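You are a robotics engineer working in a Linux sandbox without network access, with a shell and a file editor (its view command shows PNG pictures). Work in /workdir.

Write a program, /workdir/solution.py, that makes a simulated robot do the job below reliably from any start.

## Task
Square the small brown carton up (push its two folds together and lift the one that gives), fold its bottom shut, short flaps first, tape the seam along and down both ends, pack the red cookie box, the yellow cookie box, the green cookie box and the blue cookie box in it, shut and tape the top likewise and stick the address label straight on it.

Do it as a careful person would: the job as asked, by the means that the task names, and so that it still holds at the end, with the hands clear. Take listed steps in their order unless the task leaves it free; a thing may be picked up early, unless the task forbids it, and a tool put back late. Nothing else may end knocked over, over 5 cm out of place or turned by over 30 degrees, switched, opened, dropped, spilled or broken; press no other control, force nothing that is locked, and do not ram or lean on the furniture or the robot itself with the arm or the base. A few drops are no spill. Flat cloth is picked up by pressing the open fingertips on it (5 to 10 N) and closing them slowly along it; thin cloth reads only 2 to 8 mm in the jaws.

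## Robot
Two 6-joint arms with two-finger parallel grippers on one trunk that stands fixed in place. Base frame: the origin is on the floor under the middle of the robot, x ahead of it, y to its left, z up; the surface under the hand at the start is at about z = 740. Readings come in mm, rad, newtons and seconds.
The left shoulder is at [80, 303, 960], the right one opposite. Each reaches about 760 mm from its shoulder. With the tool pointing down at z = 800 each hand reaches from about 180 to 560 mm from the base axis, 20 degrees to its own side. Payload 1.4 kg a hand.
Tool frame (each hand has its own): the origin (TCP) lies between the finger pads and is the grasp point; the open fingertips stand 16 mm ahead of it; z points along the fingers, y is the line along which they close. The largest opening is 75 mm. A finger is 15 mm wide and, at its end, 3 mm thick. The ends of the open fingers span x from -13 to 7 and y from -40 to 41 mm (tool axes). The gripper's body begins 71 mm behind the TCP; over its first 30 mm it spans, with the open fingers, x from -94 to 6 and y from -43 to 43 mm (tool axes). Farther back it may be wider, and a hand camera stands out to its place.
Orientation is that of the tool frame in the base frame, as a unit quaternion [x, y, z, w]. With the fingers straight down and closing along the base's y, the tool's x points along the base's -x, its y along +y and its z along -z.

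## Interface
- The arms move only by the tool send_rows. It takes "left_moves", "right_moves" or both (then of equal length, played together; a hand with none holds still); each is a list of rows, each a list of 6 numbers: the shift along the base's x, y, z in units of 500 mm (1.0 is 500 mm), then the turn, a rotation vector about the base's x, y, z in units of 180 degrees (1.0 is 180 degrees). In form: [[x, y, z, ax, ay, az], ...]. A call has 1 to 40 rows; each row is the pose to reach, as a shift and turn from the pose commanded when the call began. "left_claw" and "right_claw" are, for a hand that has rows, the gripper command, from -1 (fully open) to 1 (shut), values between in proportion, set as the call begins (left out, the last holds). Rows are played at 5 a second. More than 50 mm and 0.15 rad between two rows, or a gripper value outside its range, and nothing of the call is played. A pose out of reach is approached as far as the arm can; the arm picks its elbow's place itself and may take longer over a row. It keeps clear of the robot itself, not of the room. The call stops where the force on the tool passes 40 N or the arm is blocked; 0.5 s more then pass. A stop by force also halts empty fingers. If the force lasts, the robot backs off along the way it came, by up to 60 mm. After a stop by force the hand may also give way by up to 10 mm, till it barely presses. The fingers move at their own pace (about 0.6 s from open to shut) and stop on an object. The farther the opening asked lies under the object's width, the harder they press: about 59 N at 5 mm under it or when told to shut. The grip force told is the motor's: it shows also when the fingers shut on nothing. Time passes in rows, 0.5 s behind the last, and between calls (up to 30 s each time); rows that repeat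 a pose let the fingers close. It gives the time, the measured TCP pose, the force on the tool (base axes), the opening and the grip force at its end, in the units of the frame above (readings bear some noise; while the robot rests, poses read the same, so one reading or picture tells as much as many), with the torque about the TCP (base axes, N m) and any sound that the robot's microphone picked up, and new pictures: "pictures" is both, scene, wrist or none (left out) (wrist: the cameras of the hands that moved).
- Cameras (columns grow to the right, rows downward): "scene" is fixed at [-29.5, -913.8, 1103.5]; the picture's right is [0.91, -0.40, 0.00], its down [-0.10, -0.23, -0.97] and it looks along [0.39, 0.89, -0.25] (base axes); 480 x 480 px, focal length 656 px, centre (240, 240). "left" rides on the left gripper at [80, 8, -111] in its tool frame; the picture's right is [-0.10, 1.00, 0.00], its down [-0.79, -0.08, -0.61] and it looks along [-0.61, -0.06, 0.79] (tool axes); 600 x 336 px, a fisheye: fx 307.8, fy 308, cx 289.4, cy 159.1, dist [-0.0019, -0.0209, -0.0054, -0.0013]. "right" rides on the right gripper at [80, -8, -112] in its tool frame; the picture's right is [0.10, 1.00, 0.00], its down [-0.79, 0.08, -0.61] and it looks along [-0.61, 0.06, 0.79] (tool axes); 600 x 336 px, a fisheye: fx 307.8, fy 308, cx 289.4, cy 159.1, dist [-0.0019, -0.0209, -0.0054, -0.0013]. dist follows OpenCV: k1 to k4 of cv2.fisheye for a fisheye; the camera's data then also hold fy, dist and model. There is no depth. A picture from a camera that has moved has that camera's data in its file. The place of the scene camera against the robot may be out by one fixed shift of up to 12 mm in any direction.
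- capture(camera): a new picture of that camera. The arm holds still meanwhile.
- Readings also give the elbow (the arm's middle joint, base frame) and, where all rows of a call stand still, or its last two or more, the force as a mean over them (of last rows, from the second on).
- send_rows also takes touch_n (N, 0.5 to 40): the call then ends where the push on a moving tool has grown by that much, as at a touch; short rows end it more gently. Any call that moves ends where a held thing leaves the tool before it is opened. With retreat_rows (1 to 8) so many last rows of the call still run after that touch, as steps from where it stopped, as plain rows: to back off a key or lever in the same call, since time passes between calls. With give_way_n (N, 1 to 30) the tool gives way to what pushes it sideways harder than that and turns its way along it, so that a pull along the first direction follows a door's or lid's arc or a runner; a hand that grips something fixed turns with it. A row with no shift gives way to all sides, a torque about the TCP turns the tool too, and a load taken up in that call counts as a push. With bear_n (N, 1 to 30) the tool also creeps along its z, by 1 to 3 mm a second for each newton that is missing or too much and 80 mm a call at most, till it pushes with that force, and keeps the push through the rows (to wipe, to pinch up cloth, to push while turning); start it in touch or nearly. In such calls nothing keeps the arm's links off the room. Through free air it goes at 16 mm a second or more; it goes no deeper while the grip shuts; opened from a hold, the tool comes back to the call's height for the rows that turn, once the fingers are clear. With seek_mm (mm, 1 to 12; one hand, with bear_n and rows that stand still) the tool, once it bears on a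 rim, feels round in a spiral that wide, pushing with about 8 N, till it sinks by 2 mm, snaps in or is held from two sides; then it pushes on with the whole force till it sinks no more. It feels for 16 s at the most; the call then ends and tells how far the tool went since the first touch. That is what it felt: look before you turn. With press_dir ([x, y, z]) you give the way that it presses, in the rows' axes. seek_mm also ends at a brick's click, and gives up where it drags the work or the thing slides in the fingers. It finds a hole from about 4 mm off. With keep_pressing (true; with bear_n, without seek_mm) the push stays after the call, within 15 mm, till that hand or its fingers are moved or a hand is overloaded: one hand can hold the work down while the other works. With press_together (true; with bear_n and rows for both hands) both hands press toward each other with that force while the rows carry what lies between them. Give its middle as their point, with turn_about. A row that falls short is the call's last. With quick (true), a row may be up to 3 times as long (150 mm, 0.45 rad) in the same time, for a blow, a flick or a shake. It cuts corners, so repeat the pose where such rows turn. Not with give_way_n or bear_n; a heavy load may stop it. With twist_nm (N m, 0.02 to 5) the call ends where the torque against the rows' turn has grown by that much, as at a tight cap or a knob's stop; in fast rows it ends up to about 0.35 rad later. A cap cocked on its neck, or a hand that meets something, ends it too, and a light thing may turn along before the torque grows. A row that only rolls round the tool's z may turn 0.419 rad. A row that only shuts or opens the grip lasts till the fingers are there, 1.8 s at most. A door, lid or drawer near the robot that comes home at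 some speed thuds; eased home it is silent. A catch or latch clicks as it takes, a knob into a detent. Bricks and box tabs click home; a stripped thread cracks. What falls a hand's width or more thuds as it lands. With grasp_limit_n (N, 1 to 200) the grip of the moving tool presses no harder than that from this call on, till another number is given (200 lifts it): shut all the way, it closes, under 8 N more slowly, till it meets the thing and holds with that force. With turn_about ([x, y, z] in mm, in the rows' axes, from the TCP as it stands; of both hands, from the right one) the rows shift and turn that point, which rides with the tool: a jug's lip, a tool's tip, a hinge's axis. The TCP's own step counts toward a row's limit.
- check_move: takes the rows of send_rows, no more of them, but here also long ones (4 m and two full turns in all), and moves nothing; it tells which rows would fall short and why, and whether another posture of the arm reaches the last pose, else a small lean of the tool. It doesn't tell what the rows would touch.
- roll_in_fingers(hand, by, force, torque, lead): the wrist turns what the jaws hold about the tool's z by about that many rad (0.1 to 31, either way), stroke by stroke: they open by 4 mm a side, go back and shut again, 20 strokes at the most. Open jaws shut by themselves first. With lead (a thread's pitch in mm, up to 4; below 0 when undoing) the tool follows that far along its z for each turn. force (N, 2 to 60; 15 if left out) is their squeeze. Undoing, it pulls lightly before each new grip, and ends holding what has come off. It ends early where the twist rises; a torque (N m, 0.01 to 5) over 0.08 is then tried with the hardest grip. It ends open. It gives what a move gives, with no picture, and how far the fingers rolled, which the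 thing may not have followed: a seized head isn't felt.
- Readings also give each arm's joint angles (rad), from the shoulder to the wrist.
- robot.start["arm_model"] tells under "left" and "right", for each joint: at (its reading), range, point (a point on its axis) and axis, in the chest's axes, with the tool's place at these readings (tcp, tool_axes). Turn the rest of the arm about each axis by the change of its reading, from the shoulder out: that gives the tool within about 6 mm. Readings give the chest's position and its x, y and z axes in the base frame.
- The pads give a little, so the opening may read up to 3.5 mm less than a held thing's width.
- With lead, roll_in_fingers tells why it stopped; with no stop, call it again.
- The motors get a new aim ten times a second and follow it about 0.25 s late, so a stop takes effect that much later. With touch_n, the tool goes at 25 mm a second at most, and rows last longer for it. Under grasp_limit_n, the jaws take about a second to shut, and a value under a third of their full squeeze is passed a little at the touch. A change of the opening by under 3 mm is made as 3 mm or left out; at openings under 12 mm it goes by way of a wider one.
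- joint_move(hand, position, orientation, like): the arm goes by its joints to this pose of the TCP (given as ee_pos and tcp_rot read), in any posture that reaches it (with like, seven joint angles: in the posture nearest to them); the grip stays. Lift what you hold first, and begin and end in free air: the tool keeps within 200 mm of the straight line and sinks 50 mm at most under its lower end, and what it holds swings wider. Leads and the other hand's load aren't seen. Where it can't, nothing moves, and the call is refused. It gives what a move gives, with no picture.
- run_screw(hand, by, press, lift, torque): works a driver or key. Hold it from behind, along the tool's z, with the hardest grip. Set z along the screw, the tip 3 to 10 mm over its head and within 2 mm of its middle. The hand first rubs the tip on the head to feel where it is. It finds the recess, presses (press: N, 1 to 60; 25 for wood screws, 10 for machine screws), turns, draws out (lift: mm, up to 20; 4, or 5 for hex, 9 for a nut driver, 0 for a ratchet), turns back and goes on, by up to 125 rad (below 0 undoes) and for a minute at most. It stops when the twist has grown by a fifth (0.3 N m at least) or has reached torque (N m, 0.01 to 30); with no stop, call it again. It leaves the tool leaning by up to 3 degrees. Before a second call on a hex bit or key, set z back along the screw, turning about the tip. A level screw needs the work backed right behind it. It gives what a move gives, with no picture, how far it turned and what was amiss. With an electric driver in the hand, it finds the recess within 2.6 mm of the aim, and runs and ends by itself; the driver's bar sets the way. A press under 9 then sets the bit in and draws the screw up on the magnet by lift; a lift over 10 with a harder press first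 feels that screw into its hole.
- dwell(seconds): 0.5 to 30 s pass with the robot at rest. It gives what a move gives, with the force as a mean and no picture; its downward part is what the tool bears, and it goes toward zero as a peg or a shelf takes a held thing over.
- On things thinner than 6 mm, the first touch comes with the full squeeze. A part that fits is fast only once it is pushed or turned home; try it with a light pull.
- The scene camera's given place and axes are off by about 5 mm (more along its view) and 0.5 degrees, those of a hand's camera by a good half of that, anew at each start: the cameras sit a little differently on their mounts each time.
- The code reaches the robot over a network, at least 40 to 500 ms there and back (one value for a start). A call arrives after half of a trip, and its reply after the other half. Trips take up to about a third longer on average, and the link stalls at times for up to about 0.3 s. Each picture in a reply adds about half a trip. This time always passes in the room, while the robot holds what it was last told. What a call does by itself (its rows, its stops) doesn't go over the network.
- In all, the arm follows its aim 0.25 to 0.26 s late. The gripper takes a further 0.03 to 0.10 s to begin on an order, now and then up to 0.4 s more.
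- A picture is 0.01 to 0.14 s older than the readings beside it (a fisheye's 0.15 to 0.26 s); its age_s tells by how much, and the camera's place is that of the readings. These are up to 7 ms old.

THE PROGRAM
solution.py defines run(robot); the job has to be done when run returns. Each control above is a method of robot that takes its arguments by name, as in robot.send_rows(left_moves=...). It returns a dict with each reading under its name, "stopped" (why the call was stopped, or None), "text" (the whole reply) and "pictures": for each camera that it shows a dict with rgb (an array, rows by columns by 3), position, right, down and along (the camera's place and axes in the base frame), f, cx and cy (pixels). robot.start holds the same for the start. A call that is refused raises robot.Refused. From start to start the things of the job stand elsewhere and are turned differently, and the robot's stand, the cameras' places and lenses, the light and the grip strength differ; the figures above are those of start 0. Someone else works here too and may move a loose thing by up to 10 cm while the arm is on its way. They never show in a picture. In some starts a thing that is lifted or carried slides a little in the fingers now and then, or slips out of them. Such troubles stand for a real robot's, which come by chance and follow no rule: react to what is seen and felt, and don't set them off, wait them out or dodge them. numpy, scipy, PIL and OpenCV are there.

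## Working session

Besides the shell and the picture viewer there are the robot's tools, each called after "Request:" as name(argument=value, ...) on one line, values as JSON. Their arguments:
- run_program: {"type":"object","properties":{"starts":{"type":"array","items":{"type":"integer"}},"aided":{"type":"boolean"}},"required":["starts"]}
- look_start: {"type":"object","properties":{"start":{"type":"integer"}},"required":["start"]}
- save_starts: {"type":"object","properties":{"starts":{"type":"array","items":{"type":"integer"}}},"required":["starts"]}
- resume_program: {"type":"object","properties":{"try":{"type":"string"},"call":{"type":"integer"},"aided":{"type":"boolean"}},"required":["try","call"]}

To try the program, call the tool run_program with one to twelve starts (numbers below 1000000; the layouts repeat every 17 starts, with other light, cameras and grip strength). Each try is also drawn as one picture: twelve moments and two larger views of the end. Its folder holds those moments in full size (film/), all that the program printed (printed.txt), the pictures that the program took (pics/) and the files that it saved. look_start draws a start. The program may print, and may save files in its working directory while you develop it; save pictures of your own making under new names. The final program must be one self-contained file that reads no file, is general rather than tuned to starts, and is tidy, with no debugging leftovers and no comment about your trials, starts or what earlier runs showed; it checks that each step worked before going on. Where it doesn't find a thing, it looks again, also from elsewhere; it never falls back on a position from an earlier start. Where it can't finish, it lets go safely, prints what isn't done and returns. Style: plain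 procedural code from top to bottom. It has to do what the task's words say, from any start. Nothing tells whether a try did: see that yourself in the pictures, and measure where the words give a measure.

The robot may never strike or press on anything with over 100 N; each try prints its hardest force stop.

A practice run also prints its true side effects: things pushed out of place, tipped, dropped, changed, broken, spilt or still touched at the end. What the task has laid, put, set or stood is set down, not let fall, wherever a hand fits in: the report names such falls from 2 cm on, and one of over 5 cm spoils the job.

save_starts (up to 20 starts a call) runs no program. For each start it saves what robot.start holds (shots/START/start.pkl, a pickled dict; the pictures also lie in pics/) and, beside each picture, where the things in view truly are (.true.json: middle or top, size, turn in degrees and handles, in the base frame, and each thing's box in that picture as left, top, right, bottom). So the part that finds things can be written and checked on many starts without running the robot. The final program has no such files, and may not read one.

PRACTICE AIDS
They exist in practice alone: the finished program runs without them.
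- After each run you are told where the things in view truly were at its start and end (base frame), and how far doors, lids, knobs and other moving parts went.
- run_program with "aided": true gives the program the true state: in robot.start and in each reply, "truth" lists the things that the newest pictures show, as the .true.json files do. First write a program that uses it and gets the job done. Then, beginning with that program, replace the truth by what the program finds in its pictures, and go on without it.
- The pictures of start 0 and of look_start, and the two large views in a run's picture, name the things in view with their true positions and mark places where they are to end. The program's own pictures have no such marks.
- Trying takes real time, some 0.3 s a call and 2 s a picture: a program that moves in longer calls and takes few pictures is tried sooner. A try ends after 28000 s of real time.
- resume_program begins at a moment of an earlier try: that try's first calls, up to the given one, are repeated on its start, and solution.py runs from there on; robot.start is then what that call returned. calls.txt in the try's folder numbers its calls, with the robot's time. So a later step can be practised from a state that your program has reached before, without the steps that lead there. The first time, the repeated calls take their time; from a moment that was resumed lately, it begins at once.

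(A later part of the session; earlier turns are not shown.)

```bash
cd /workdir && cat src/kin.py && cat src/lib1.py
```

```text
import numpy as np, cv2, time
from scipy.spatial.transform import Rotation as Rot
np.set_printoptions(precision=1, suppress=True, linewidth=170)
def rz(d): return Rot.from_euler('z', d, degrees=True).as_matrix()
def ry(d): return Rot.from_euler('y', d, degrees=True).as_matrix()
def rx(d): return Rot.from_euler('x', d, degrees=True).as_matrix()
def rv(R): return Rot.from_matrix(R).as_rotvec()
def rm(v): return Rot.from_rotvec(v).as_matrix()
def V(*a): return np.array(a, float)
def unit(v): return np.asarray(v, float) / np.linalg.norm(v)
DOWN = np.diag([-1., 1, -1])
def ori(yaw=0, pitch=0, roll=0, spin=0):
    return rz(yaw) @ ry(-pitch) @ rx(roll) @ rz(spin) @ DOWN
def axes(z, x):
    z = unit(z); x = unit(np.asarray(x, float) - z * np.dot(x, z))
    return np.c_[x, np.cross(z, x), z]
QLO = V(-2.58309, -1.53589, 0.03491, -1.53589, 0.03491, -2.05949)
QHI = V(3.01942, 2.05949, 3.05433, 1.53589, 3.10669, 2.05949)
def _r(ax, a):
    c, s = np.cos(a), np.sin(a)
    if ax == 0: return np.array([[1, 0, 0], [0, c, -s], [0, s, c]])
    if ax == 1: return np.array([[c, 0, s], [0, 1, 0], [-s, 0, c]])
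    return np.array([[c, -s, 0], [s, c, 0], [0, 0, 1]])
def chain(h, q):
    g = 1 if h == 'right' else -1
    ang = (g * q[0], q[1], q[2] - np.pi / 2, q[3], -g * (q[4] - np.pi / 2), g * q[5])
    ax = (2, 1, 1, 1, 2, 0); sg = (g, 1, 1, 1, -g, g)
    link = (V(20, 0, 0), V(0, 0, 264), V(245, 0, 60), V(74, 0, 0), V(35.3, 0, 0), V(131, 0, -44))
    p = V(60, -300 * g, 960); R = np.eye(3); P = []; A = []
    for i in range(6):
        P.append(p); A.append(R[:, ax[i]] * sg[i])
        R = R @ _r(ax[i], ang[i]); p = p + R @ link[i]
    return p, R @ np.array([[0, 0, 1.], [0, 1, 0], [-1, 0, 0]]), np.array(P), np.array(A)
def jac(p, P, A): return np.r_[np.cross(A, p - P).T, A.T]
def ik(h, p, R):
    g = 1 if h == 'right' else -1
    z = R[:, 2]
    w = np.asarray(p, float) - 166.3 * z - 44 * R[:, 0] - V(60, -300 * g, 960)
    a = np.arctan2(w[1], w[0])
    Rl = _r(2, -a) @ R
    zl = Rl[:, 2]
    yaw = np.arcsin(np.clip(zl[1], -1, 1)); pit = np.arctan2(-zl[2], zl[0])
    r = np.hypot(w[0], w[1]) - 20 - 74 * np.cos(pit); zz = w[2] + 74 * np.sin(pit)
    d = np.hypot(r, zz); L1, L2 = 264., np.hypot(245, 60)
    c = (d * d - L1 * L1 - L2 * L2) / (2 * L1 * L2)
    if abs(c) > 1: return None
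    e = np.arccos(c)
    q2 = np.arctan2(r, zz) - np.arctan2(L2 * np.sin(e), L1 + L2 * c)
    q3 = e + np.arctan2(60, 245)
    q4 = pit - (q2 + q3 - np.pi / 2)
    q4 = (q4 + np.pi) % (2 * np.pi) - np.pi
    M = (_r(1, pit) @ _r(2, yaw)).T @ Rl
    roll = np.arctan2(M[2, 1], M[1, 1])
    return V(g * a, q2, q3, q4, np.pi / 2 - g * yaw, g * roll)
def margin(h, p, R):
    q = ik(h, p, R)
    if q is None: return -99.
    m = np.minimum(q - QLO, QHI - q); m[2] = min(m[2], q[2] - 0.5)
    return float(np.degrees(m.min()))
KP = V(80, 80, 80, 10, 10, 10)
def loaded(h, p, R, F, at=16):
    q = ik(h, p, R)
    p0, R0, P, A = chain(h, q)
    J = jac(p0 + at * R0[:, 2], P, A)
    return chain(h, q + J[:3].T @ np.asarray(F, float) / 1000 / KP)[:2]
def handpts(w=0):
    P = []
    for z, t, xb in ((16, 2.5, -7), (4, 3.5, -15), (-8, 5, -25), (-18, 9, -35), (-36, 17, -55), (-46, 22, -75), (-52, 25, -97), (-65, 25, -97)):
        P += [(x, s * y, z) for s in (1, -1) for y in (w / 2, w / 2 + t) for x in np.linspace(xb, 7, 2 + int(-xb / 16))]
    P += [(x, y, z) for z in (-70, -88) for x in np.linspace(-97, 7, 7) for y in np.linspace(-43, 43, 5)]
    P += [(-44 + 30 * np.cos(a), 30 * np.sin(a), z) for a in np.arange(10) * np.pi / 5 for z in range(-105, -210, -20)]
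    P += [(-94, y, -108) for y in (-15, 15)] + [(x, 0, -125) for x in (0, 20, 40, 60)]
    P += [(90 + a, b, -124 + c) for a, c in ((16, 0), (-16, 0), (0, 16), (0, -16)) for b in (-20, 0, 20)]
    return np.array(P, float)
def boxdist(P, c, R, half):
    d = np.abs((P - c) @ R) - half
    return np.linalg.norm(np.maximum(d, 0), axis=1) + np.minimum(d.max(1), 0)
def shelf(p, R, w=0):
    return float(boxdist(p + handpts(w) @ R.T, V(0, 0, 835), np.eye(3), V(160, 490, 25)).min())
import pickle, copy, base64
Z = V(0, 0, 1)
HANDS = ('left', 'right')
LOG = {}; S = {}; BOT = []
PLAY = np.radians([.25, .6, .55, .4, .45, .35])
CAL0 = {'right': (np.radians([.15, -.5, .8, -5.55, .65, -.3]), V(-20, .5, 3.3)), 'left': (np.radians([-.38, .2, 0, -2.03, -.2, 1.34]), V(-8.6, -.5, .5))}
def rad(d): return np.radians(d)
def az(a): return rz(a) @ V(1, 0, 0)
def run(robot):
    BOT.append(robot)
    if RESUME: S.update(pickle.loads(base64.b64decode(RESUME)))
    else: S.update(T={}, n=0)
    note(robot.start)
    if 'cal' not in S: S['cal'] = CAL0
    if 'cmd' not in S: S['cmd'] = {h: raw(h) for h in HANDS}
    if 'aim' not in S:
        S['aim'] = {h: true(h, *S['cmd'][h]) + (np.zeros(6),) for h in HANDS}; S['play'] = {h: np.zeros(6) for h in HANDS}
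    try: main()
    finally:
        keep(); pickle.dump(LOG, open('state.pkl', 'wb')); print('calls', S['n'])
def keep(): LOG[S['n']] = pickle.dumps({k: v for k, v in S.items() if k != 'pics'})
def call(name, **kw):
    if S['n'] not in LOG: keep()
    r = getattr(BOT[0], name)(**kw); S['n'] += 1; note(r); return r
def note(r):
    if 'left_ee_pos' in r: S['last'] = {k: v for k, v in r.items() if k != 'pictures'}
    S.setdefault('pics', {}).update(r.get('pictures') or {})
    if r.get('truth') is not None: S['now'] = {t['name'].replace('small brown carton', 'c').strip(): t for t in r['truth']}; S['T'].update(S['now'])
def raw(h):
    r = S['last']; return np.array(r[h + '_ee_pos'], float), Rot.from_quat(r[h + '_tcp_rot']).as_matrix()
def true(h, p, R):
    off, base = S['cal'][h]; p, R = chain(h, ik(h, p, R) + off)[:2]; return p + base, R
def meas(h): return true(h, *raw(h))
def force(h): return np.array(S['last'][h + '_ft_force'])
def joints(h, p, R):
    off, base = S['cal'][h]; q = ik(h, np.asarray(p, float) - base, R)
    return None if q is None else q - off
def marg(h, p, R, *_):
    q = joints(h, p, R)
    if q is None: return -99.
    m = np.minimum(q - QLO, QHI - q); m[2] = min(m[2], q[2] - 0.5)
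    return float(np.degrees(m.min()))
def bearing(h, p, R, loads):
    q = ik(h, p, R)
    if q is None: return p, R
    _, _, P, A = chain(h, q)
    return p, R, sum(jac(at, P, A)[:3].T @ np.asarray(F, float) for at, F in loads) / 1000 / KP
def full(x): return (np.asarray(x[0], float), x[1], x[2] if len(x) > 2 else np.zeros(6))
def path(left=None, right=None, step=35, astep=0.12, hold=0, show=False, **kw):
    T = {h: [full(x) for x in t] for h, t in (('left', left), ('right', right)) if t is not None}
    rows = {h: [] for h in T}; cur = {h: S['aim'][h] for h in T}
    for k in range(len(next(iter(T.values())))):
        n = max(max(1, int(np.ceil(np.linalg.norm(T[h][k][0] - cur[h][0]) / step)), int(np.ceil(np.linalg.norm(rv(T[h][k][1] @ cur[h][1].T)) / astep))) for h in T)
        for h in T:
            (p0, R0, t0), (p, R, t) = cur[h], T[h][k]; w = rv(R @ R0.T)
            rows[h] += [(p0 + (p - p0) * s, rm(w * s) @ R0, t0 + (t - t0) * s) for s in np.arange(1, n + 1) / n]
            cur[h] = T[h][k]
    out = {}
    for h in T:
        rows[h] += [rows[h][-1]] * hold
        m = [marg(h, *x) for x in rows[h]]
        if min(m) < 1:
            q = joints(h, *rows[h][int(np.argmin(m))][:2]); print('!! margin', h, round(min(m)), None if q is None else np.degrees(q).round(), 'row', int(np.argmin(m)), 'of', len(m))
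            if min(m) < -6: raise RuntimeError('reach')
        q0 = joints(h, *S['aim'][h][:2]) + S['aim'][h][2]; s = S['play'][h]; out[h] = []
        for p, R, t in rows[h]:
            q = joints(h, p, R) + t; s = np.clip(s + (q - q0) / rad(.2), -1, 1); q0 = q
            out[h].append((chain(h, np.clip(q + PLAY * s, QLO + .01, QHI - .01))[:2], s))
        w = [shelf(*x[0], S['last'][h + '_opening']) for x in out[h]]
        if min(w) < 15: print('!! shelf', h, round(min(w)), 'row', int(np.argmin(w)), 'of', len(w))
    o2 = {h: [] for h in T}; r2 = {h: [] for h in T}; prev = {h: S['cmd'][h] for h in T}
    for i in range(len(next(iter(rows.values())))):
        n = int(np.ceil(max(max(np.linalg.norm(out[h][i][0][0] - prev[h][0]) / 48, np.linalg.norm(rv(out[h][i][0][1] @ prev[h][1].T)) / .145, 1e-6) for h in T)))
        for h in T:
            (p0, R0), (p, R) = prev[h], out[h][i][0]; w = rv(R @ R0.T)
            o2[h] += [((p0 + (p - p0) * s, rm(w * s) @ R0), out[h][i][1]) for s in np.arange(1, n + 1) / n]; r2[h] += [rows[h][i]] * n; prev[h] = (p, R)
    out, rows = o2, r2
    N = len(next(iter(rows.values())))
    for i0 in range(0, N, 40):
        a = {}; i1 = min(N, i0 + 40)
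        for h in T:
            p0, R0 = S['cmd'][h]
            a[h + '_moves'] = [list(map(float, np.r_[(p - p0) / 500, rv(R @ R0.T) / np.pi])) for (p, R), _ in out[h][i0:i1]]
        k2 = dict(kw)
        if i1 < N: k2.pop('pictures', None)
        r = call('send_rows', **a, **k2)
        for h in T: S['cmd'][h], S['play'][h] = out[h][i1 - 1]; S['aim'][h] = rows[h][i1 - 1]
        odd = [k + ': ' + str(r[k]) for k in r if not k.startswith(('left_', 'right_', 'chest', 'left joints', 'right joints', 'stop')) and k not in ('t', 'text', 'pictures', 'truth')]
        bad = r['stopped'] or any('out of reach' in o for o in odd)
        if odd and not bad and all(o.startswith('heard') for o in odd): print('  ',*odd,end=' ')
        elif show or bad or odd:
            for h in T:
                p, R = meas(h)
                print('#%d' % S['n'], h[0], 'at', p, 'err', p - S['aim'][h][0], np.degrees(rv(R @ S['aim'][h][1].T)), 'F', force(h), 'op', r[h + '_opening'])
            if bad or odd: print('   ', r['stopped'] or '', *odd)
        if bad:
            for h in T: S['cmd'][h] = raw(h); S['aim'][h] = full(meas(h)); S['play'][h] = np.zeros(6)
        keep()
        if bad: break
    return r
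def go(left=None, right=None, **kw): return path(left and [left], right and [right], **kw)
def seq(L, **k): return path([x['left'] for x in L], [x['right'] for x in L], **k)
def jway(h, p, R, n=8, start=None):
    q0 = ik(h, *(start or S['aim'][h])[:2]); q1 = ik(h, p, R)
    return [chain(h, q0 + (q1 - q0) * t)[:2] for t in np.linspace(0, 1, n + 1)[1:]]
def jgo(left=None, right=None, n=6, **kw):
    kw.setdefault('step', 38); kw.setdefault('astep', 0.115)
    return path(left and jway('left', *left[:2], n), right and jway('right', *right[:2], n), **kw)
def claw(h, v, n=1, **kw):
    r = call('send_rows', **{h + '_moves': [[0.] * 6] * n, h + '_claw': v}, **kw)
    print('#%d' % S['n'], h, 'claw', r[h + '_opening'], r[h + '_grasp_force']); return r
def jaw(mm): return 1 - mm / 37.5
def snap(*cams):
    for c in cams: call('capture', camera=c)
def cs(tag='', extra=()):
    T = S['now']; o = '#%d %s ' % (S['n'], tag)
    if 'c left wall' in T and 'c right wall' in T: o += 'mid %s ' % ((V(*T['c left wall']['centre']) + V(*T['c right wall']['centre'])) / 2).round()
    elif 'c inside' in T: o += 'in %s ' % V(*T['c inside']['top'])
    if 'c' in T: o += 'y%s t%s ' % (T['c']['yaw'], T['c']['tilt'])
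    w = [T[k]['now'] if k != 'c back wall' else 180 - T[k]['now'] for k in ('c left wall', 'c right wall', 'c back wall') if k in T]
    if w: o += 'th=%.1f ' % w[0]
    for k in sorted(T):
        if 'flap' in k and abs(T[k]['now']) > 2.5 and abs(T[k]['now']-90) > 1.5: o += k.split()[1][0].upper() + k.split()[2][0] + '=%.0f ' % T[k]['now']
    for k in extra:
        if k in T: o += '| %s %s y%s t%s ' % (k[-5:], T[k]['centre'], T[k].get('yaw'), T[k].get('tilt'))
    print(o.replace('.0', ''))
def tip(p, R): return (np.asarray(p, float) - 16 * R[:, 2], R)
def rep(*hs):
    o = ''
    for h in hs or HANDS:
        p, R = meas(h); o += ' %s %s F%s' % (h[0], p + 16 * R[:, 2], force(h))
    cs(o)
def ms(h, L): print(h, [round(marg(h, *x)) for x in L])
def cframe():
    T = S['T']; a = V(*T['c left wall']['centre']); b = V(*T['c right wall']['centre'])
    return (a + b) / 2, np.degrees(np.arctan2(*(b - a)[1::-1]))
def flapR(h, a, lean, ob=0):
    g = 1 if h == 'right' else -1
    f = V(np.sin(rad(lean)), 0, -np.cos(rad(lean))); nrm = np.cross(f, V(0, 1, 0))
    z = rm(nrm * rad(ob * g)) @ f
    return rz(a) @ axes(z, -g * np.cross(nrm, z))
def flapP(h, hinge, a, lean, ob=0, d=42):
    f = rz(a) @ V(np.sin(rad(lean)), 0, -np.cos(rad(lean)))
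    return np.asarray(hinge, float) - d * f, flapR(h, a, lean, ob)
def foldtip(hinge, out, ang, r, off):
    a = rad(ang); along = Z * np.cos(a) - out * np.sin(a); nrm = out * np.cos(a) + Z * np.sin(a)
    return hinge + r * along + off * nrm, nrm
ROL = V(142, -52, 0)
def gunR(m, e):
    e = rad(e); gx = -(m * np.cos(e) + Z * np.sin(e)); gy = -m * np.sin(e) + Z * np.cos(e)
    return np.c_[gx, gy, np.cross(gx, gy)]
def guntool(pr, G, gx, p): return pr + G @ (V(gx, -18, 0) - ROL), G @ ori(0, p)
def gs(tag=''):
    t = S['now'].get('red tape gun'); print('#%d' % S['n'], tag, t and {k: v for k, v in t.items() if k not in ('name', 'box')})
cloud = handpts
def apart(l, r, wl=0, wr=0):
    from scipy.spatial import cKDTree
    return float(cKDTree(l[0] + cloud(wl) @ l[1].T).query(r[0] + cloud(wr) @ r[1].T)[0].min())
def shortP(h,ang,d,r=55,off=5,F=0,b=50,up=0,roll=0):
    T=S['T']; c,a=cframe(); u=az(a); e=az(a+T['c left wall']['now']); g=1 if h=='left' else -1; out=g*np.cross(Z,e)
    hinge=V(*T['c %s wall'%h]['centre'])+e*(75-d); hinge[2]=912
    t,nn=foldtip(hinge,out,ang,r,off); t=t+Z*up
    return bearing(h,*tip(t,ori(a if g>0 else a+180,b,g*roll)),[(t,-F*nn)])
def up(h,d): p,R=S['aim'][h][:2]; return p+Z*d,R
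def back(h,d): p,R=S['aim'][h][:2]; return p-R[:,2]*d,R
def short(h,c,a,d0,d1,hold,top=150,wait=0):
    g=1 if h=='left' else -1; u=az(a); n=az(a+90); o='right' if g>0 else 'left'
    def P(x,r,off=0,M=0,up=0,w=75):
        t,nn=foldtip(c-g*100*u+n*(75-np.interp(x,(45,110),(d0,d1)))-2*Z,-g*u,x,r,off+3); t=t+Z*up
        R=ori(a+90,np.interp(x,(90,150),(15,8)),-g*np.interp(x,(90,150),(25,14))); F=-M/r*nn
        return {h:bearing(h,*tip(t-g*w/2*R[:,1],R),[(t,F)]),o:bearing(o,*hold,[(hold[0],-F*V(1,1,0)-3*Z)])}
    jgo(**{h:P(0,45,off=20,up=60)[h],h+'_claw':-1})
    go(**P(0,45,off=8),hold=1); rep(h)
    for x,r in ((5,47),(20,50),(35,54),(50,56),(70,54),(88,48)):
        go(**P(x,r,M=190),hold=1,step=6); rep(h)
    for w in (45,15):
        go(**P(92,48,M=190,w=w),**{h+'_claw':jaw(w)},hold=1,step=8); rep(h)
    for x,r in ((110,48),(130,46),(top,45)):
        go(**P(x,r,M=190,w=15),hold=1,step=8); rep(h)
    if wait: call('dwell',seconds=wait)
    seq([P(x,48,w=15) for x in (135,110,85)]+[P(70,45,up=75,w=15)],step=15); rep(h)
def panels(c,a,A=0,B=0,L=0,R=0,walls=True):
    u=az(a); n=az(a+90); c=np.asarray(c,float); P={}
    for k,out,half,dist,ang,dz in (('A',-n,100,75,A,0),('B',n,100,75,B,0),('L',-u,72,100,L,-3),('R',u,72,100,R,-3)):
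        t,nn=foldtip(c+out*dist+Z*dz,out,ang,37.5,1.5); al=unit(t-(c+out*dist+Z*dz)-1.5*nn)
        P[k]=(t,np.c_[np.cross(al,nn),al,nn],V(half,37.5,1.5))
        if walls: P['w'+k]=(c+out*(dist+1.5)+Z*(dz-50),np.c_[np.cross(Z,out),Z,out],V(half,50,1.5))
    return P
def dense(w=0):
    P=[]
    pr=np.array(((16,2.5,-7),(4,3.5,-15),(-8,5,-25),(-18,9,-35),(-36,17,-55),(-46,22,-75),(-52,25,-97),(-65,25,-97)))[::-1]
    for z in np.arange(16,-66,-4.):
        t,xb=np.interp(z,pr[:,0],pr[:,1]),np.interp(z,pr[:,0],pr[:,2])
        P+=[(x,s*y,z) for s in (1,-1) for y in (w/2,w/2+t) for x in np.linspace(xb,7,2+int(-xb/6))]
    return np.r_[np.array(P),[p for p in handpts(w) if p[2]<-66]]
def gaps(pose,P,w=0,skip=0):
    H=dense(w); H=H[H[:,2]<=16-skip]; X=pose[0]+H@pose[1].T
    return {k:round(float(boxdist(X,*b).min())) for k,b in P.items()}
def tracker(h,c,a):
    p0,R0=meas(h); ut=R0.T@az(a); c=np.array(c,float)
    def now():
        p,R=meas(h); v=R@ut; d=(np.degrees(np.arctan2(v[1],v[0]))-a+180)%360-180
        x=p+rz(d)@(c-p0); x[2]=c[2]
        return x,a+d
    return now
def fold(h,o,where,side,dist,along,top,M,Rf,down=2):
    hold=S['aim'][o][:2]
    def P(x,r,off=0,M=0,up=0,w=75):
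        c,a=where(); out=az(a+side); H=c+dist*out+az(a+side+90)*along
        t,nn=foldtip(H,out,x,r,off+3); t=t+Z*up; R=Rf(a+side,x); F=-M/r*nn; s=np.sign(R[:,1]@out)
        return {h:bearing(h,*tip(t-s*w/2*R[:,1],R),[(t,F)]),o:bearing(o,*hold,[(t,-F*V(1,1,0)),(hold[0],-down*Z)])}
    def angle(w=75):
        c,a=where(); out=az(a+side); p,R=meas(h); d=p+16*R[:,2]+np.sign(R[:,1]@out)*w/2*R[:,1]-c-dist*out
        r=np.hypot(d@out,d[2]); return np.degrees(np.arctan2(-d@out,d[2])+3/r),r
    jgo(**{h:P(0,45,off=22,up=60)[h],h+'_claw':-1}); go(**P(0,45,off=12),hold=1); rep(h)
    x=0
    for k in range(16):
        go(**P(x,np.interp(x,(0,50,90),(47,56,48)),M=M),hold=1,step=6)
        got,r=angle(); print('   aim %d got %.0f r %.0f M %.0f'%(x,got,r,M),where()[0],round(where()[1],1)); rep(h)
        if got>top-4: break
        M=np.clip(M+4*(x-got),100,500); x=min(top,max(got,0)+18)
    return P,M
def G(c,a,b,F=0,ob=75,e=94,d=58):
    H=c+az(a+90)*76.5+az(a)*e
    p,R=flapP('right',H,a+90,b,ob,d); return bearing('right',p,R,[(H,-F*Z)])
def bar(c,a,along,beyond,h,F=0,pitch=80):
    R=ori(a+90,pitch); t=c+az(a)*along+az(a+90)*beyond+Z*(3+h)
    return bearing('left',t-R@V(7,0,16),R,[(t,-F*Z)])
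def gpose(pr,Gm,F=0*Z):
    dp,dR=S['ingun']; o=pr-Gm@ROL
    return bearing('right',o+Gm@dp,Gm@dR,[(o+Gm@V(14,-3,0),5*Z),(pr,F)])
def gmeas():
    dp,dR=S['ingun']; p,R=meas('right'); Gm=R@dR.T; o=p-Gm@dp
    return o+Gm@ROL,Gm,o
def takegun(gx=-48,pitch=25):
    t=S['T']['red tape gun']; Gm=rz(t['yaw']); c=V(*t['centre'])
    p=c+Gm@V(gx,-18,0); p[2]=769; R=Gm@ori(0,pitch)
    jgo(right=(p-80*R[:,2]+20*Z,R),right_claw=-0.4)
    path(right=[(p-50*R[:,2],R),(p,R)],step=15,hold=2); claw('right',1,3)
    t=S['T']['red tape gun']; Gm=rz(t['yaw']); c=V(*t['centre']); p,R=meas('right')
    S['ingun']=(Gm.T@(p-c),Gm.T@R); S['gun0']=(c,Gm); print(S['ingun'][0])
    go(right=gpose(c+Gm@ROL+Z*130,Gm),step=20)
def gr(c,a,tag=''):
    pr,Gm,o=gmeas(); m=az(a); d=pr-c; t=S['now'].get('red tape gun')
    e=np.degrees(np.arctan2(-Gm[2,0],-Gm[:,0]@m)); f=force('right')
    cs('%s rol %s e%.0f ln%.0f F%s d%s'%(tag,V(d@m,d@az(a+90),d[2]).round(),e,np.degrees(np.arcsin(Gm[2,2])),V(f@m,f@az(a+90),f[2]+5).round(),t and (V(*t['centre'])-o).round()))
def pads(c,a,s,h,F=0,Fm=0,yaw=-5,pitch=40):
    t=c+az(a)*s+Z*(h+4); return bearing('left',*tip(t,ori(yaw,pitch)),[(t,-F*Z+Fm*az(a))])
def inside():
    t=S['T']['c inside']; return V(*t['top']),t['yaw']
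def sq(h,c,b,half,phi,F=0,tau=40):
    g=1 if h=='left' else -1; inn=az(b-90*g); d=az(b)*np.cos(rad(phi))-Z*np.sin(rad(phi))
    R=axes(inn*np.cos(rad(tau))+d*np.sin(rad(tau)),inn); t=c-inn*(half+4)
    return bearing(h,*tip(t,R),[(t,F*inn)])
def lp(e,a,beta,ob,s=1,d=14):
    F=rz(a)@ry(beta); z=F@az(ob); R=axes(z,s*np.cross(F[:,2],z))
    return tip(e+F[:,0]*d,R)
def ls(tag=''):
    t=S['now'].get('address label'); print('#%d'%S['n'],tag,t and {k:v for k,v in t.items() if k not in ('name','box')},force('right'))
def lookat(h,c,eye,yaw):
    d=unit(c-eye); R=axes(d,-az(yaw)) if abs(d[2])>.95 else axes(d,-Z); R=R@ry(37.6); return eye-R@V(80,0,-112),R
def sq(h,c,b,half,phi,F=0,tau=18):
    g=1 if h=='left' else -1; inn=az(b-90*g); d=az(b)*np.cos(rad(phi))-Z*np.sin(rad(phi))
    R=axes(inn*np.cos(rad(tau))+d*np.sin(rad(tau)),d); t=c-inn*(half+2)
    return bearing(h,*tip(t,R),[(t,F*inn)])
def sq(h,c,b,half,phi,F=0,fw=.18,dn=.19):
    g=1 if h=='left' else -1; inn=az(b-90*g); z=unit(inn+fw*az(b)-dn*Z)
    R=rm(-g*z*rad(phi))@axes(z,-Z); t=c-inn*(half+2)
    return bearing(h,*tip(t,R),[(t,F*inn)])
def wrap(a,m=360): return (a+m/2)%m-m/2
def home(h): g=1 if h=='left' else -1; return V(300,280*g,1000),ori(-20*g,30)
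def ck(name):
    t=S['T'][name+' cookie box']; print('#%d'%S['n'],name,t['centre'],t['yaw'],t['tilt'],name+' cookie box' in S['now']); return V(*t['centre']),t['yaw']
def pack(name,c,a,s,pitch=-10,roll=17):
    p,y=ck(name); y=max((y,y+180),key=lambda y:marg('left',*tip(p,ori(y,pitch)))); P=tip(p+2*Z,ori(y,pitch)); print('m',marg('left',*P))
    jgo(left=(P[0]+70*Z,P[1]),left_claw=-1); go(left=P,step=15,hold=1); claw('left',1,1,grasp_limit_n=15)
    go(left=up('left',80)); R=ori(a,pitch,s*roll)
    def T(u,n,z): return tip(V(c[0],c[1],z)+rz(a)@V(u,s*n,0),ori(a,np.interp(z,(800,880,960),(pitch,0,15)),s*np.interp(z,(830,960),(roll,0))))
    jgo(left=(P[0]*V(1,1,0)+960*Z-unit((P[0]-V(60,300,0))*V(1,1,0))*30,P[1])); jgo(left=T(-25,10,960),hold=1)
    path(left=[T(-32,20,880),T(-40,27,830),T(-45,32,800),T(-45,32,775)],step=14,hold=1,pictures='wrist'); rep('left'); ck(name)
    claw('left',jaw(63),2); path(left=[T(-42,28,810),T(-30,10,880),T(-25,0,950)],step=20,pictures='wrist'); rep('left'); ck(name)
```

```bash
cd /workdir && cat tools/b.py tools/e.py tools/v.py tools/cal1.py tools/cal3.py tools/lay.py; ls runs | tr '\n' ' '; ls shots/0 shots/0/pics; du -sh runs; df -h . | tail -1
```

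```text
import sys,pickle,base64,glob
res='None'
if len(sys.argv)>2:
    d=glob.glob(f'/workdir/runs/{int(sys.argv[2]):03d}_*')[0]
    L=pickle.load(open(d+'/state.pkl','rb'))
    n=int(sys.argv[3]) if len(sys.argv)>3 else max(L)
    res=repr(base64.b64encode(L[n]).decode()); print(d,n)
open('/workdir/solution.py','w').write(f'RESUME = {res}\n'+''.join(open('/workdir/src/'+f).read() for f in ['kin.py','lib1.py',sys.argv[1]]))
RESUME=None
exec(open('/workdir/src/kin.py').read()); exec(open('/workdir/src/lib1.py').read())
S['cal']=CAL0
def dq(x,h='right'):
    q=ik(h,*x[:2]); return None if q is None else list(np.degrees(q).round().astype(int).tolist())
import sys,glob,os
from PIL import Image,ImageDraw
import numpy as np
# v.py [-t TRY] [-c cols] [-s scale] [-g gamma] items: index into the run's pics (after 000), or fNN for film frames; none = all pics
a=sys.argv[1:]; o={'-t':None,'-c':'3','-s':'1','-g':'0.8'}
while a and a[0] in o: o[a[0]]=a[1]; a=a[2:]
d=sorted(glob.glob('/workdir/runs/'+('*' if o['-t'] is None else o['-t']+'*')))[-1]
P=[f for f in sorted(glob.glob(d+'/pics/*.png')) if '/000_' not in f]; F=sorted(glob.glob(d+'/film/*.png'))
fs=[F[int(x[1:])] if x[0]=='f' else glob.glob(d+'/pics/'+x+'*.png')[0] if '_' in x else P[int(x)] for x in a] or P
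s=float(o['-s']); ims=[]
for f in fs:
    i=Image.open(f).convert('RGB'); i=i.resize((int(i.width*s),int(i.height*s)),Image.LANCZOS)
    i=Image.fromarray((255*(np.asarray(i)/255.)**float(o['-g'])).astype(np.uint8)); ImageDraw.Draw(i).text((3,3),os.path.basename(f),fill=(0,255,0)); ims.append(i)
c=int(o['-c']); rows=[ims[i:i+c] for i in range(0,len(ims),c)]
A=Image.new('RGB',(max(sum(i.width for i in r) for r in rows),sum(max(i.height for i in r) for r in rows))); y=0
for r in rows:
    x=0
    for i in r: A.paste(i,(x,y)); x+=i.width
    y+=max(i.height for i in r)
A.save('/workdir/view/a.png'); print(d,[os.path.basename(f)[:-4] for f in P][:60],A.size)
import sys,pickle; sys.path.insert(0,'/workdir/src')
from kin import *
from scipy.optimize import least_squares
from scipy.ndimage import map_coordinates, gaussian_filter, gaussian_filter1d
def campose(c): 
    R=np.array([c['right'],c['down'],c['along']]).T; U,_,W=np.linalg.svd(R); return np.array(c['position'],float),U@W
def proj(c,P,p,R):
    X=(P-p)@R
    if 'dist' in c:
        r=np.hypot(X[:,0],X[:,1])+1e-9; th=np.arctan2(r,X[:,2]); k=c['dist']
        d=th*(1+k[0]*th**2+k[1]*th**4+k[2]*th**6+k[3]*th**8)
        return np.c_[c['cx']+c['f']*d*X[:,0]/r,c['cy']+c['fy']*d*X[:,1]/r]
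    return np.c_[c['cx']+c['f']*X[:,0]/X[:,2],c['cy']+c['f']*X[:,1]/X[:,2]]
def flat_edges():
    E=[]
    zt=lambda u: 6+5.2*min(1,(u+100)/150)
    for s in (1,-1):
        E+=[((-95,122*s,zt(-95)),(44,122*s,zt(44)),(0,s)),((56,125*s,11.2),(245,125*s,11.2),(0,s)),((-97,55*s,6),(-97,118*s,6),(-1,0)),((247,55*s,11.2),(247,120*s,11.2),(1,0))]
    E+=[((-100,-45,6),(-100,45,6),(-1,0)),((250,-45,11.2),(250,45,11.2),(1,0))]
    P=[];T=[];N=[]
    for a,b,n in E:
        a=V(*a);b=V(*b)
        for t in np.linspace(0,1,int(np.linalg.norm(b-a)/6)): P.append(a+(b-a)*t);T.append(unit(b-a));N.append(V(*n,0))
    return np.array(P),np.array(T),np.array(N)
def fit(c,P,T,N,tcp):
    im=c['rgb'].astype(float); br=gaussian_filter(im.sum(2),1)
    ch=gaussian_filter((im[...,0]-im[...,2]),0.7)
    p0,R0=campose(c); x=np.zeros(6)
    def pose(x): r=rm(np.radians(x[3:])); return tcp+x[:3]+r@(p0-tcp),r@R0
    for rad in (35,20,10,5,4):
        u=proj(c,P,*pose(x)); t=proj(c,P+T,*pose(x))-u; t/=np.linalg.norm(t,axis=1)[:,None]; n=np.c_[t[:,1],-t[:,0]]
        n*=np.sign(((proj(c,P+N,*pose(x))-u)*n).sum(1))[:,None]
        s=np.arange(-rad-3,rad+3.01,0.5); Q=u[:,None]+n[:,None]*s[None,:,None]
        f=map_coordinates(ch,[Q[...,1]-.5,Q[...,0]-.5],order=1,cval=np.nan); b=map_coordinates(br,[Q[...,1]-.5,Q[...,0]-.5],order=1,cval=0)
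        g=np.nan_to_num(f[:,:-6]-f[:,6:]); g[(b[:,6:]<170)]=0
        k=g.argmax(1); ok=g.max(1)>15
        kk=np.clip(k,2,g.shape[1]-3); w=np.stack([g[np.arange(len(g)),kk+j] for j in range(-2,3)],1); w=np.maximum(w-w.min(1,keepdims=True),1e-6)
        off=s[3:-3][kk]+0.5*(w*np.arange(-2,3)).sum(1)/w.sum(1)
        tgt=u+n*off[:,None]
        r=least_squares(lambda x:np.r_[((proj(c,P[ok],*pose(x))-tgt[ok])*n[ok]).sum(1),x[:3]/(20 if rad<15 else 3)],x,loss='cauchy',f_scale=max(rad/6,0.5)); x=r.x
    cov=np.sqrt(np.diag(np.linalg.inv(r.jac.T@r.jac)))*0.5
    return x,np.median(np.abs(r.fun)),ok.sum(),cov,tgt[ok],proj(c,P,*pose(x))
if __name__=='__main__':
  for d in sys.argv[1:]:
    out,TT=pickle.load(open(d+'/cal.pkl','rb'))
    P,T,N=flat_edges(); Rz=rz(TT['c']['yaw']); P=P@Rz.T+V(*TT['c']['centre'][:2],740);T=T@Rz.T;N=N@Rz.T
    res=[];ims=[]
    for h,c,r in out:
        x,e,n,cov,tg,u=fit(c,P,T,N,V(*r[h+'_ee_pos']))
        Rt=Rot.from_quat(r[h+'_tcp_rot']).as_matrix()
        print(h[0],x[:3],x[3:],'tool',Rt.T@x[3:],'e%.2f n%d sd%.1f'%(e,n,cov[:3].max()),np.degrees(np.delete(r[h+'_joint angles'],2)).round())
        res.append((h,c,r,x,cov,n,e))
        im=c['rgb'].copy()
        for q in u: cv2.circle(im,(int(q[0]),int(q[1])),1,(0,255,0),-1)
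        ims.append(im)
    pickle.dump(res,open(d+'/calfit.pkl','wb'))
    cv2.imwrite('/workdir/view/a.png',np.vstack([np.hstack(ims[i:i+2]) for i in (0,2,14)])[...,::-1])
from cal1 import *
np.set_printoptions(precision=2)
def measure(c,P,T,N,pose,rad):
    if 'ch' not in c:
        im=c['rgb'].astype(float); c['br']=gaussian_filter(im.sum(2),1); c['ch']=gaussian_filter((im[...,0]-im[...,2]),0.7)
    u=proj(c,P,*pose); t=proj(c,P+T,*pose)-u; t/=np.linalg.norm(t,axis=1)[:,None]; n=np.c_[t[:,1],-t[:,0]]
    n*=np.sign(((proj(c,P+N,*pose)-u)*n).sum(1))[:,None]
    s=np.arange(-rad-3,rad+3.01,0.5); Q=u[:,None]+n[:,None]*s[None,:,None]
    f=map_coordinates(c['ch'],[Q[...,1]-.5,Q[...,0]-.5],order=1,cval=np.nan); b=map_coordinates(c['br'],[Q[...,1]-.5,Q[...,0]-.5],order=1,cval=0)
    g=np.nan_to_num(f[:,:-6]-f[:,6:]); g[(b[:,6:]<200)]=0
    k=g.argmax(1); ok=g.max(1)>15
    kk=np.clip(k,2,g.shape[1]-3); w=np.stack([g[np.arange(len(g)),kk+j] for j in range(-2,3)],1); w=np.maximum(w-w.min(1,keepdims=True),1e-6)
    off=s[3:-3][kk]+0.5*(w*np.arange(-2,3)).sum(1)/w.sum(1)
    return ok,(u+n*off[:,None])[ok],n[ok]
RES=[]
for d in sys.argv[1:]:
  out,TT=pickle.load(open(d+'/cal.pkl','rb'))
  P,T,N=flat_edges(); Rz=rz(TT['c']['yaw']); P=P@Rz.T+V(*TT['c']['centre'][:2],740);T=T@Rz.T;N=N@Rz.T
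  for h in ('right','left'):
    O=[]
    for hh,c,r in out:
        if hh!=h: continue
        pt=V(*r[h+'_ee_pos']);Rt=Rot.from_quat(r[h+'_tcp_rot']).as_matrix(); pc,Rc=campose(c)
        q=np.delete(r[h+'_joint angles'],2)
        O.append((c,q,Rt.T@(pc-pt),Rt.T@Rc))
    mp=np.mean([o[2] for o in O],0); mR=Rot.from_matrix([o[3] for o in O]).mean().as_matrix()
    def pose(o,x):
        p,R,_,_=chain(h,o[1]+np.radians(x[:6]))
        return p+x[12:15]+R@(mp+x[6:9]),R@rm(np.radians(x[9:12]))@mR
    sd=np.r_[[1]*3,[3]*3,[2]*3,[.3]*3,[15]*3]; x=np.zeros(15)
    for rad in (35,20,10,5,4):
        M=[measure(o[0],P,T,N,pose(o,x),rad) for o in O]
        def f(x): return np.concatenate([((proj(o[0],P[m[0]],*pose(o,x))-m[1])*m[2]).sum(1) for o,m in zip(O,M)]+[x/sd*2])
        r=least_squares(f,x,loss='soft_l1',f_scale=max(rad/6,0.5),x_scale=sd,max_nfev=15); x=r.x
    print(d[-7:],h[0],'med %.2f'%np.median(np.abs(r.fun)),x[:6],'cam',x[6:12],'base',x[12:]); RES.append((d,h,x))
pickle.dump(RES,open('/tmp/cal3.pkl','wb'))
import glob,json,pickle
def layout(s):
    T={}
    for f in glob.glob(f'/workdir/shots/{s}/**/*.true.json',recursive=True):
        for t in json.load(open(f))['things']: T[t['name']]=t
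    return T
if __name__=='__main__':
  for s in range(17):
    T=layout(s); o='%2d '%s
    for k,n in (('small brown carton','C'),('red tape gun','gun'),('address label','lab'),('red cookie box','r'),('yellow cookie box','y'),('green cookie box','g'),('blue cookie box','b')):
        t=T.get(k); o+=' %s %s'%(n,'(%d,%d,%d)'%(*t['centre'][:2],t['yaw']) if t else '-')
    print(o)
003_start0 004_start0 005_start3 006_start0 007_start0 008_start0 009_start0 010_start0 011_start1 011_start3 012_start1 013_start0 014_start0 015_start0 016_start0 017_start0 018_start0 019_start0 020_start10 020_start12 020_start13 020_start15 020_start16 020_start2 020_start7 020_start8 020_start9 021_start0 022_start0 023_start0 024_start0 025_start0 026_start0 027_start0 028_start0 029_start0 030_start0 031_start0 032_start0 033_start0 034_start0 035_start0 036_start0 037_start0 038_start0 039_start0 040_start0 040_start4 040_start5 041_start0 042_start0 043_start0 044_start0 045_start0 046_start0 047_start0 048_start0 049_start0 050_start0 051_start0 052_start0 053_start0 054_start0 055_start0 056_start0 057_start0 058_start0 059_start0 060_start0 061_start0 062_start0 063_start0 064_start0 065_start0 066_start0 067_start0 068_start0 069_start0 070_start0 071_start0 072_start0 073_start0 074_start0 075_start0 076_start0 077_start0 078_start0 079_start0 080_start0 081_start0 082_start0 083_start0 084_start0 085_start0 086_start0 087_start0 088_start0 089_start0 shots/0:
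pics
start.pkl

shots/0/pics:
000_left.json
000_left.png
000_left.true.json
000_right.json
000_right.png
000_right.true.json
000_scene.json
000_scene.png
000_scene.true.json
405M	runs
/dev/vda        252G  1.9G   80G   3% /
```

```bash
cd /workdir && cat src/lib0.py | tail -n +40; for r in 022 032 037 043; do echo "=== $r"; sed -n '/^def main/,$p' runs/${r}_start0/solution.py | cut -c1-260; done
```

```text
    for k in range(len(next(iter(T.values())))):
        n = 1
        for h in T:
            p, R = T[h][k]; p0, R0 = cur[h]
            n = max(n, int(np.ceil(np.linalg.norm(np.array(p) - p0) / step)), int(np.ceil(np.linalg.norm(rv(R @ R0.T)) / astep)))
        for h in T:
            p, R = T[h][k]; p0, R0 = cur[h]; p = np.array(p, float); w = rv(R @ R0.T)
            rows[h] += [(p0 + (p - p0) * (i + 1) / n, rm(w * (i + 1) / n) @ R0) for i in range(n)]
            cur[h] = (p, R)
    for h in T:
        rows[h] += [rows[h][-1]] * hold
        m = [margin(h, *x) for x in rows[h]]
        if min(m) < 1: print('!! margin', h, min(m), ik(h, *rows[h][int(np.argmin(m))]))
    N = len(next(iter(rows.values())))
    for i0 in range(0, N, 40):
        a = {}
        for h in T:
            p0, R0 = S['cmd'][h]
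            a[h + '_moves'] = [list(map(float, np.r_[(p - p0) / 500, rv(R @ R0.T) / np.pi])) for p, R in rows[h][i0:i0 + 40]]
        k2 = dict(kw)
        if i0 + 40 < N: k2.pop('pictures', None)
        r = call('send_rows', **a, **k2)
        for h in T: S['cmd'][h] = rows[h][i0:i0 + 40][-1]
        odd = [k + ': ' + str(r[k]) for k in r if not k.startswith(('left_', 'right_', 'chest', 'left joints', 'right joints', 'stop')) and k not in ('t', 'text', 'pictures', 'truth')]
        bad = r['stopped'] or any('out of reach' in o for o in odd)
        if show or bad or odd:
            for h in T:
                p, R = meas(h)
                print('#%d' % S['n'], h[0], 'at', p, 'err', p - S['cmd'][h][0], np.degrees(rv(R @ S['cmd'][h][1].T)), 'F', force(h), 'op', r[h + '_opening'])
            if bad or odd: print('   ', r['stopped'] or '', *odd)
        if bad:
            for h in T: S['cmd'][h] = meas(h)
            break
    return r
def go(left=None, right=None, **kw):
    return path(None if left is None else [left], None if right is None else [right], **kw)
def snap(*cams):
    for c in cams: call('capture', camera=c)
def cs(tag='', extra=()):
    T = S['now']
    o = '#%d %s ' % (S['n'], tag)
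    if 'c' in T: o += 'c %s y%s t%s ' % (T['c']['centre'], T['c']['yaw'], T['c']['tilt'])
    w = [T[k]['now'] if k != 'c back wall' else 180 - T[k]['now'] for k in ('c left wall', 'c right wall', 'c back wall') if k in T]
    if w: o += 'th=%.1f ' % w[0]
    for k in sorted(T):
        if 'flap' in k and abs(T[k]['now']) > 0.9: o += k.split()[1][0].upper() + k.split()[2][0] + '=%.0f ' % T[k]['now']
    for k in extra:
        if k in T: o += '| %s %s y%s t%s ' % (k[-5:], T[k]['centre'], T[k].get('yaw'), T[k].get('tilt'))
    print(o.replace('.0', ''))
Z = V(0, 0, 1)
def tip(p, R): return (np.asarray(p, float) - 16 * R[:, 2], R)
def jway(h, p, R, n=8, start=None):
    q0 = ik(h, *(start or S['cmd'][h])); q1 = ik(h, p, R)
    return [chain(h, q0 + (q1 - q0) * t)[:2] for t in np.linspace(0, 1, n + 1)[1:]]
def jgo(left=None, right=None, n=6, **kw):
    kw.setdefault('step', 45); kw.setdefault('astep', 0.145)
    return path(left and jway('left', *left, n), right and jway('right', *right, n), **kw)
def claw(h, v, n=1, **kw):
    r = call('send_rows', **{h + '_moves': [[0.] * 6] * n, h + '_claw': v}, **kw)
    print('#%d' % S['n'], h, 'claw', r[h + '_opening'], r[h + '_grasp_force']); return r
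ROL = V(142, -52, 0)
def gunR(m, e):
    e = np.radians(e); gx = -(m * np.cos(e) + Z * np.sin(e)); gy = -m * np.sin(e) + Z * np.cos(e)
    return np.c_[gx, gy, np.cross(gx, gy)]
def guntool(pr, G, gx, p): return pr + G @ (V(gx, -18, 0) - ROL), G @ ori(0, p)
def gs(tag=''):
    t = S['now'].get('red tape gun'); print('#%d' % S['n'], tag, t and {k: v for k, v in t.items() if k not in ('name', 'box')})
def bearing(h, p, R, loads):
    q = ik(h, p, R)
    if q is None: print('!! no ik', h, p); return p, R
    p0, R0, P, A = chain(h, q)
    t = sum(jac(at, P, A)[:3].T @ np.asarray(F, float) for at, F in loads) / 1000
    return chain(h, q + t / KP)[:2]
def guncmd(pr, G, F=(0, 0, 0), gx=-48, p=25):
    return bearing('right', *guntool(pr, G, gx, p), [(pr + G @ (V(14, -3, 0) - ROL), V(0, 0, 5)), (pr, F)])
def gunmeas(gx=-48, p=25):
    P, R = meas('right'); G = R @ ori(0, p).T
    return P + G @ (ROL - V(gx, -18, 0)), G
def gp(tag=''):
    pr, G = gunmeas()
    print('#%d' % S['n'], tag, 'roller', pr, 'e %.1f lean %.1f psi %.1f' % (np.degrees(np.arctan2(-G[2, 0], G[2, 1])), np.degrees(np.arcsin(G[2, 2])), np.degrees(np.arctan2(-G[0, 2], G[1, 2])) % 360), 'F', force('right'))
def sqpose(h, mid, yaw, phi, beta, s, half=103, F=0):
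    u = rz(yaw) @ V(1, 0, 0); v = np.cross(Z, u); n = u if h == 'left' else -u
    d = -np.cos(np.radians(phi)) * Z + np.sin(np.radians(phi)) * v
    b = np.radians(beta); z = np.sin(b) * n + np.cos(b) * d
    R = axes(z, s * n); t = mid - n * (half + (7 if s > 0 else 13) * np.cos(b))
    return bearing(h, t - 16 * z, R, [(t, F * n)])
def seq(L, **k): return path([x['left'] for x in L], [x['right'] for x in L], **k)
def SQ(mid, a, phi, half=103, F=0, beta=52): return {h: sqpose(h, mid, a, phi, beta, 1, half, F) for h in ('left', 'right')}
def rep(w=30):
    o = ''
    for h in ('left', 'right'):
        p, R = meas(h); o += ' %s %s F%s' % (h[0], p + 16 * R[:, 2], force(h))
    print(o); cs()
def centre():
    T = S['T']; a = V(*T['c left wall']['centre']); b = V(*T['c right wall']['centre'])
    return (a + b) / 2, np.degrees(np.arctan2(*(b - a)[1::-1]))
def flapR(h, a, lean, ob=0):
    g = 1 if h == 'right' else -1
    f = V(np.sin(np.radians(lean)), 0, -np.cos(np.radians(lean))); nrm = np.cross(f, V(0, 1, 0))
    z = rm(nrm * np.radians(ob * g)) @ f
    return rz(a) @ axes(z, -g * np.cross(nrm, z))
def flapP(h, hinge, a, lean, ob=0, d=52):
    f = rz(a) @ V(np.sin(np.radians(lean)), 0, -np.cos(np.radians(lean)))
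    return np.asarray(hinge, float) - d * f, flapR(h, a, lean, ob)
def az(a): return rz(a) @ V(1, 0, 0)
def ms(h, L): print(h, [round(margin(h, *x)) for x in L])
def rad(d): return np.radians(d)
def foldtip(hinge, out, ang, r, off):
    a = rad(ang); along = Z * np.cos(a) - out * np.sin(a); nrm = out * np.cos(a) + Z * np.sin(a)
    return hinge + r * along + off * nrm, nrm
def cframe():
    T = S['T']; a = V(*T['c left wall']['centre']); b = V(*T['c right wall']['centre'])
    return (a + b) / 2, np.degrees(np.arctan2(*(b - a)[1::-1]))
=== 022
def main():
    c=V(*S['T']['c']['centre']); a=S['T']['c']['yaw']
    u=rz(a)@V(1,0,0)
    A=c-100*u; H=c+100*u
    A[2]=740; H[2]=743
    RL=ori(a+90,0,-35); RR=ori(a+90,12,30)
    def B(th):
        t=np.radians(th); du=max(-3,(3-11*np.cos(t))/max(np.sin(t),.3))
        return H+(u*np.cos(t)+Z*np.sin(t))*150+(du-12)*u-4*Z
    def right(th,F,aim=0):
        b=B(th); d=unit(A+aim*u-b)
        return bearing('right',*tip(b,RR),[(b,F*d)])
    def left(F): return bearing('left',*tip(A-3*u-4*Z,RL),[(A,F*u)])
    def rep():
        p,R=meas('right'); t=p+16*R[:,2]; o=t+14*R[:,1]*np.sign(R[:,1]@u); i=2*t-o
        c=V(*S['now']['c']['centre'])
        print('   outer u %.1f z %.1f inner u %.1f z %.1f'%((o-c)@u,o[2],(i-c)@u,i[2]),'F',force('right'),force('left'))
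    rep()
    for th,F in ((1,4),(1,8),(1,14),(2.5,14),(4,14),(5.5,14),(7,14),(9,14)):
        go(left=left(F),right=right(th,F),hold=2,step=15,pictures='both' if th in (4,) else 'none'); cs('cmd %d'%th); rep()
=== 032
def main():
    c0=V(350,87,740); a0=-100; c1=V(385,5,740); a1=-90
    def frame(th):
        s=np.clip((th-7)/63,0,1); a=a0+(a1-a0)*s; return c0+(c1-c0)*s,rz(a)@V(1,0,0),a
    def B(th):
        c,u,a=frame(th)
        t=np.radians(th); du=max(-3,(3-11*np.cos(t))/max(np.sin(t),.3))
        return c+100*u+3*Z+(u*np.cos(t)+Z*np.sin(t))*150+(du-12)*u-4*Z
    def right(th,h,f,dz=0):
        c,u,a=frame(th); b=B(th)
        return bearing('right',*tip(b-dz*Z,ori(a+90,12,30)),[(b,-h*u-f*Z)])
    def left(th,F):
        c,u,a=frame(th); A=c-100*u
        return bearing('left',*tip(A-3*u-2*Z,ori(a+90,8,-35)),[(A,F*u)])
    for th,h,f,F in ((14,12,1,12),(22,9,1.5,10),(35,7,2,8),(50,5,2.5,5),(70,4,3,4),(85,3,5,3),(96,3,10,3)):
        go(left=left(th,F),right=right(th,h,f,5*(th>90)),hold=1,step=8); cs('cmd %d'%th)
    c,u,a=frame(90); A=c-100*u
    path(left=[tip(A-50*u+Z*70,ori(0,8,-35)),tip(A-150*u+Z*170,ori(0,20,-35))],hold=1); cs('left off')
    for th,h,f in ((108,1.5,8),(120,1,6),(135,1,4),(139,1,4)):
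        go(right=right(th,h,f,4),hold=1,step=10); cs('cmd %d'%th)
    path(right=[right(th,0,0) for th in (135,120,105,92)]+[tip(B(92)+40*u+25*Z,ori(0,12,30))],step=10); cs()
    mid,a=centre(); mid[2]=832; print(mid,a)
    jgo(**SQ(mid+Z*40,a,45,155),left_claw=-.6,right_claw=-.6); cs()
    seq([SQ(mid,a,45,125)],hold=1,pictures='scene'); rep()
    F=9
    seq([SQ(mid,a,45,103,f) for f in (0,F)],hold=2,step=8); rep()
    for dz in (15,40):
        seq([SQ(mid+Z*dz,a,45,103,F)],hold=1,step=10); rep()
    m2=V(350,5,905)
    seq([SQ(m2,-90,30,103,F)],hold=1,step=15,pictures='scene'); rep()
    seq([SQ(m2,-90,p,103,F) for p in (15,0,-15,-30,-45)],hold=2,step=15,astep=.08,pictures='scene'); rep()
    m2[2]=860
    seq([SQ(m2,-90,-45,103,F)],hold=2,step=8,pictures='scene'); rep()
    seq([SQ(m2,-90,-45,103,1),SQ(m2,-90,-45,135)],hold=2,step=8,pictures='scene'); cs(); print(centre())
=== 037
def main():
    h='right'; H=V(332,-14,895)
    p,R=flapP(h,H,0,78,20,45)
    path(right=[tip(V(360,-190,1000),ori(0,12,30))],right_claw=-.2)
    jgo(right=(p-65*R[:,2]+Z*70,R),show=True); cs()
    path(right=[(p-65*R[:,2]-Z*12,R),(p+V(0,0,-6),R)],hold=1,step=15,show=True,pictures='both'); cs()
    r=claw(h,1,2,grasp_limit_n=30); cs(); print(force(h))
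    if r['right_opening']<.3: return
    for dz in (30,60,110):
        go(right=(p+V(30*dz/110,0,dz),R),hold=2,step=15,show=True); cs()
    snap('scene')
    for l in (60,45,30,15,0):
        P=flapP(h,H+V(10,0,100),0,l,20,45)
        r=go(right=P,hold=2,step=15,astep=.08); cs(str(l))
    snap('scene')
=== 043
def main():
    h='right'; H=V(332,-55,894)
    p,R=flapP(h,H,0,78,22,38)
    path(right=[tip(V(360,-190,1000),ori(0,12,30))],right_claw=jaw(45))
    def low(x,z,l):
        R=flapR(h,0,l,22); return V(x,H[1]+6-(305-x)*.3,z)-16*R[:,2]-22*R[:,1],R
    jgo(right=low(240,950,50))
    path(right=[low(240,878,50),low(270,876,62),low(305,876,76)],hold=1,step=15,show=True); cs()
    r=go(right=(p+Z*5,R),hold=3,right_claw=1); cs(); print(r['right_opening']); assert r['right_opening']>.5
    L=[flapP(h,H+V(0,0,50),0,78,22,38)]+[flapP(h,V(335+(78-l)*.8,-50,950+min(78-l,40)*.5),0,l,22,38) for l in (60,45,30,15)]+[flapP(h,V(396,-45,940),0,0,22,38)]; ms(h,L)
    path(right=L,hold=1,step=20,astep=.1,show=True); cs()
    go(right=flapP(h,V(396,-45,914),0,0,22,38),hold=1,step=8,show=True,pictures='scene'); cs()
    c,a=cframe(); u=az(a); c[2]=912; n=az(a+90)
    def P(ang,r=55,off=8,F=0,b=35,up=0):
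        t,nn=foldtip(c-100*u+n*(45-30*np.clip((ang-45)/45,0,1)),-u,ang,r,off); t=t+Z*up
        return bearing('left',*tip(t,ori(a,b)),[(t,-F*nn)])
    jgo(left=P(0,55,45,up=60),left_claw=1); cs()
    go(left=P(0,55,25),hold=1); rep()
    for x in (10,20,30,45,60,90,110,130,145):
        go(left=P(x,F=min(x/15,3)),hold=2,step=8); rep()
    snap('scene')
    for x in (120,100,80,60):
        go(left=P(x),hold=1,step=10); rep()
    go(left=P(60,up=70),pictures='both'); rep()
```

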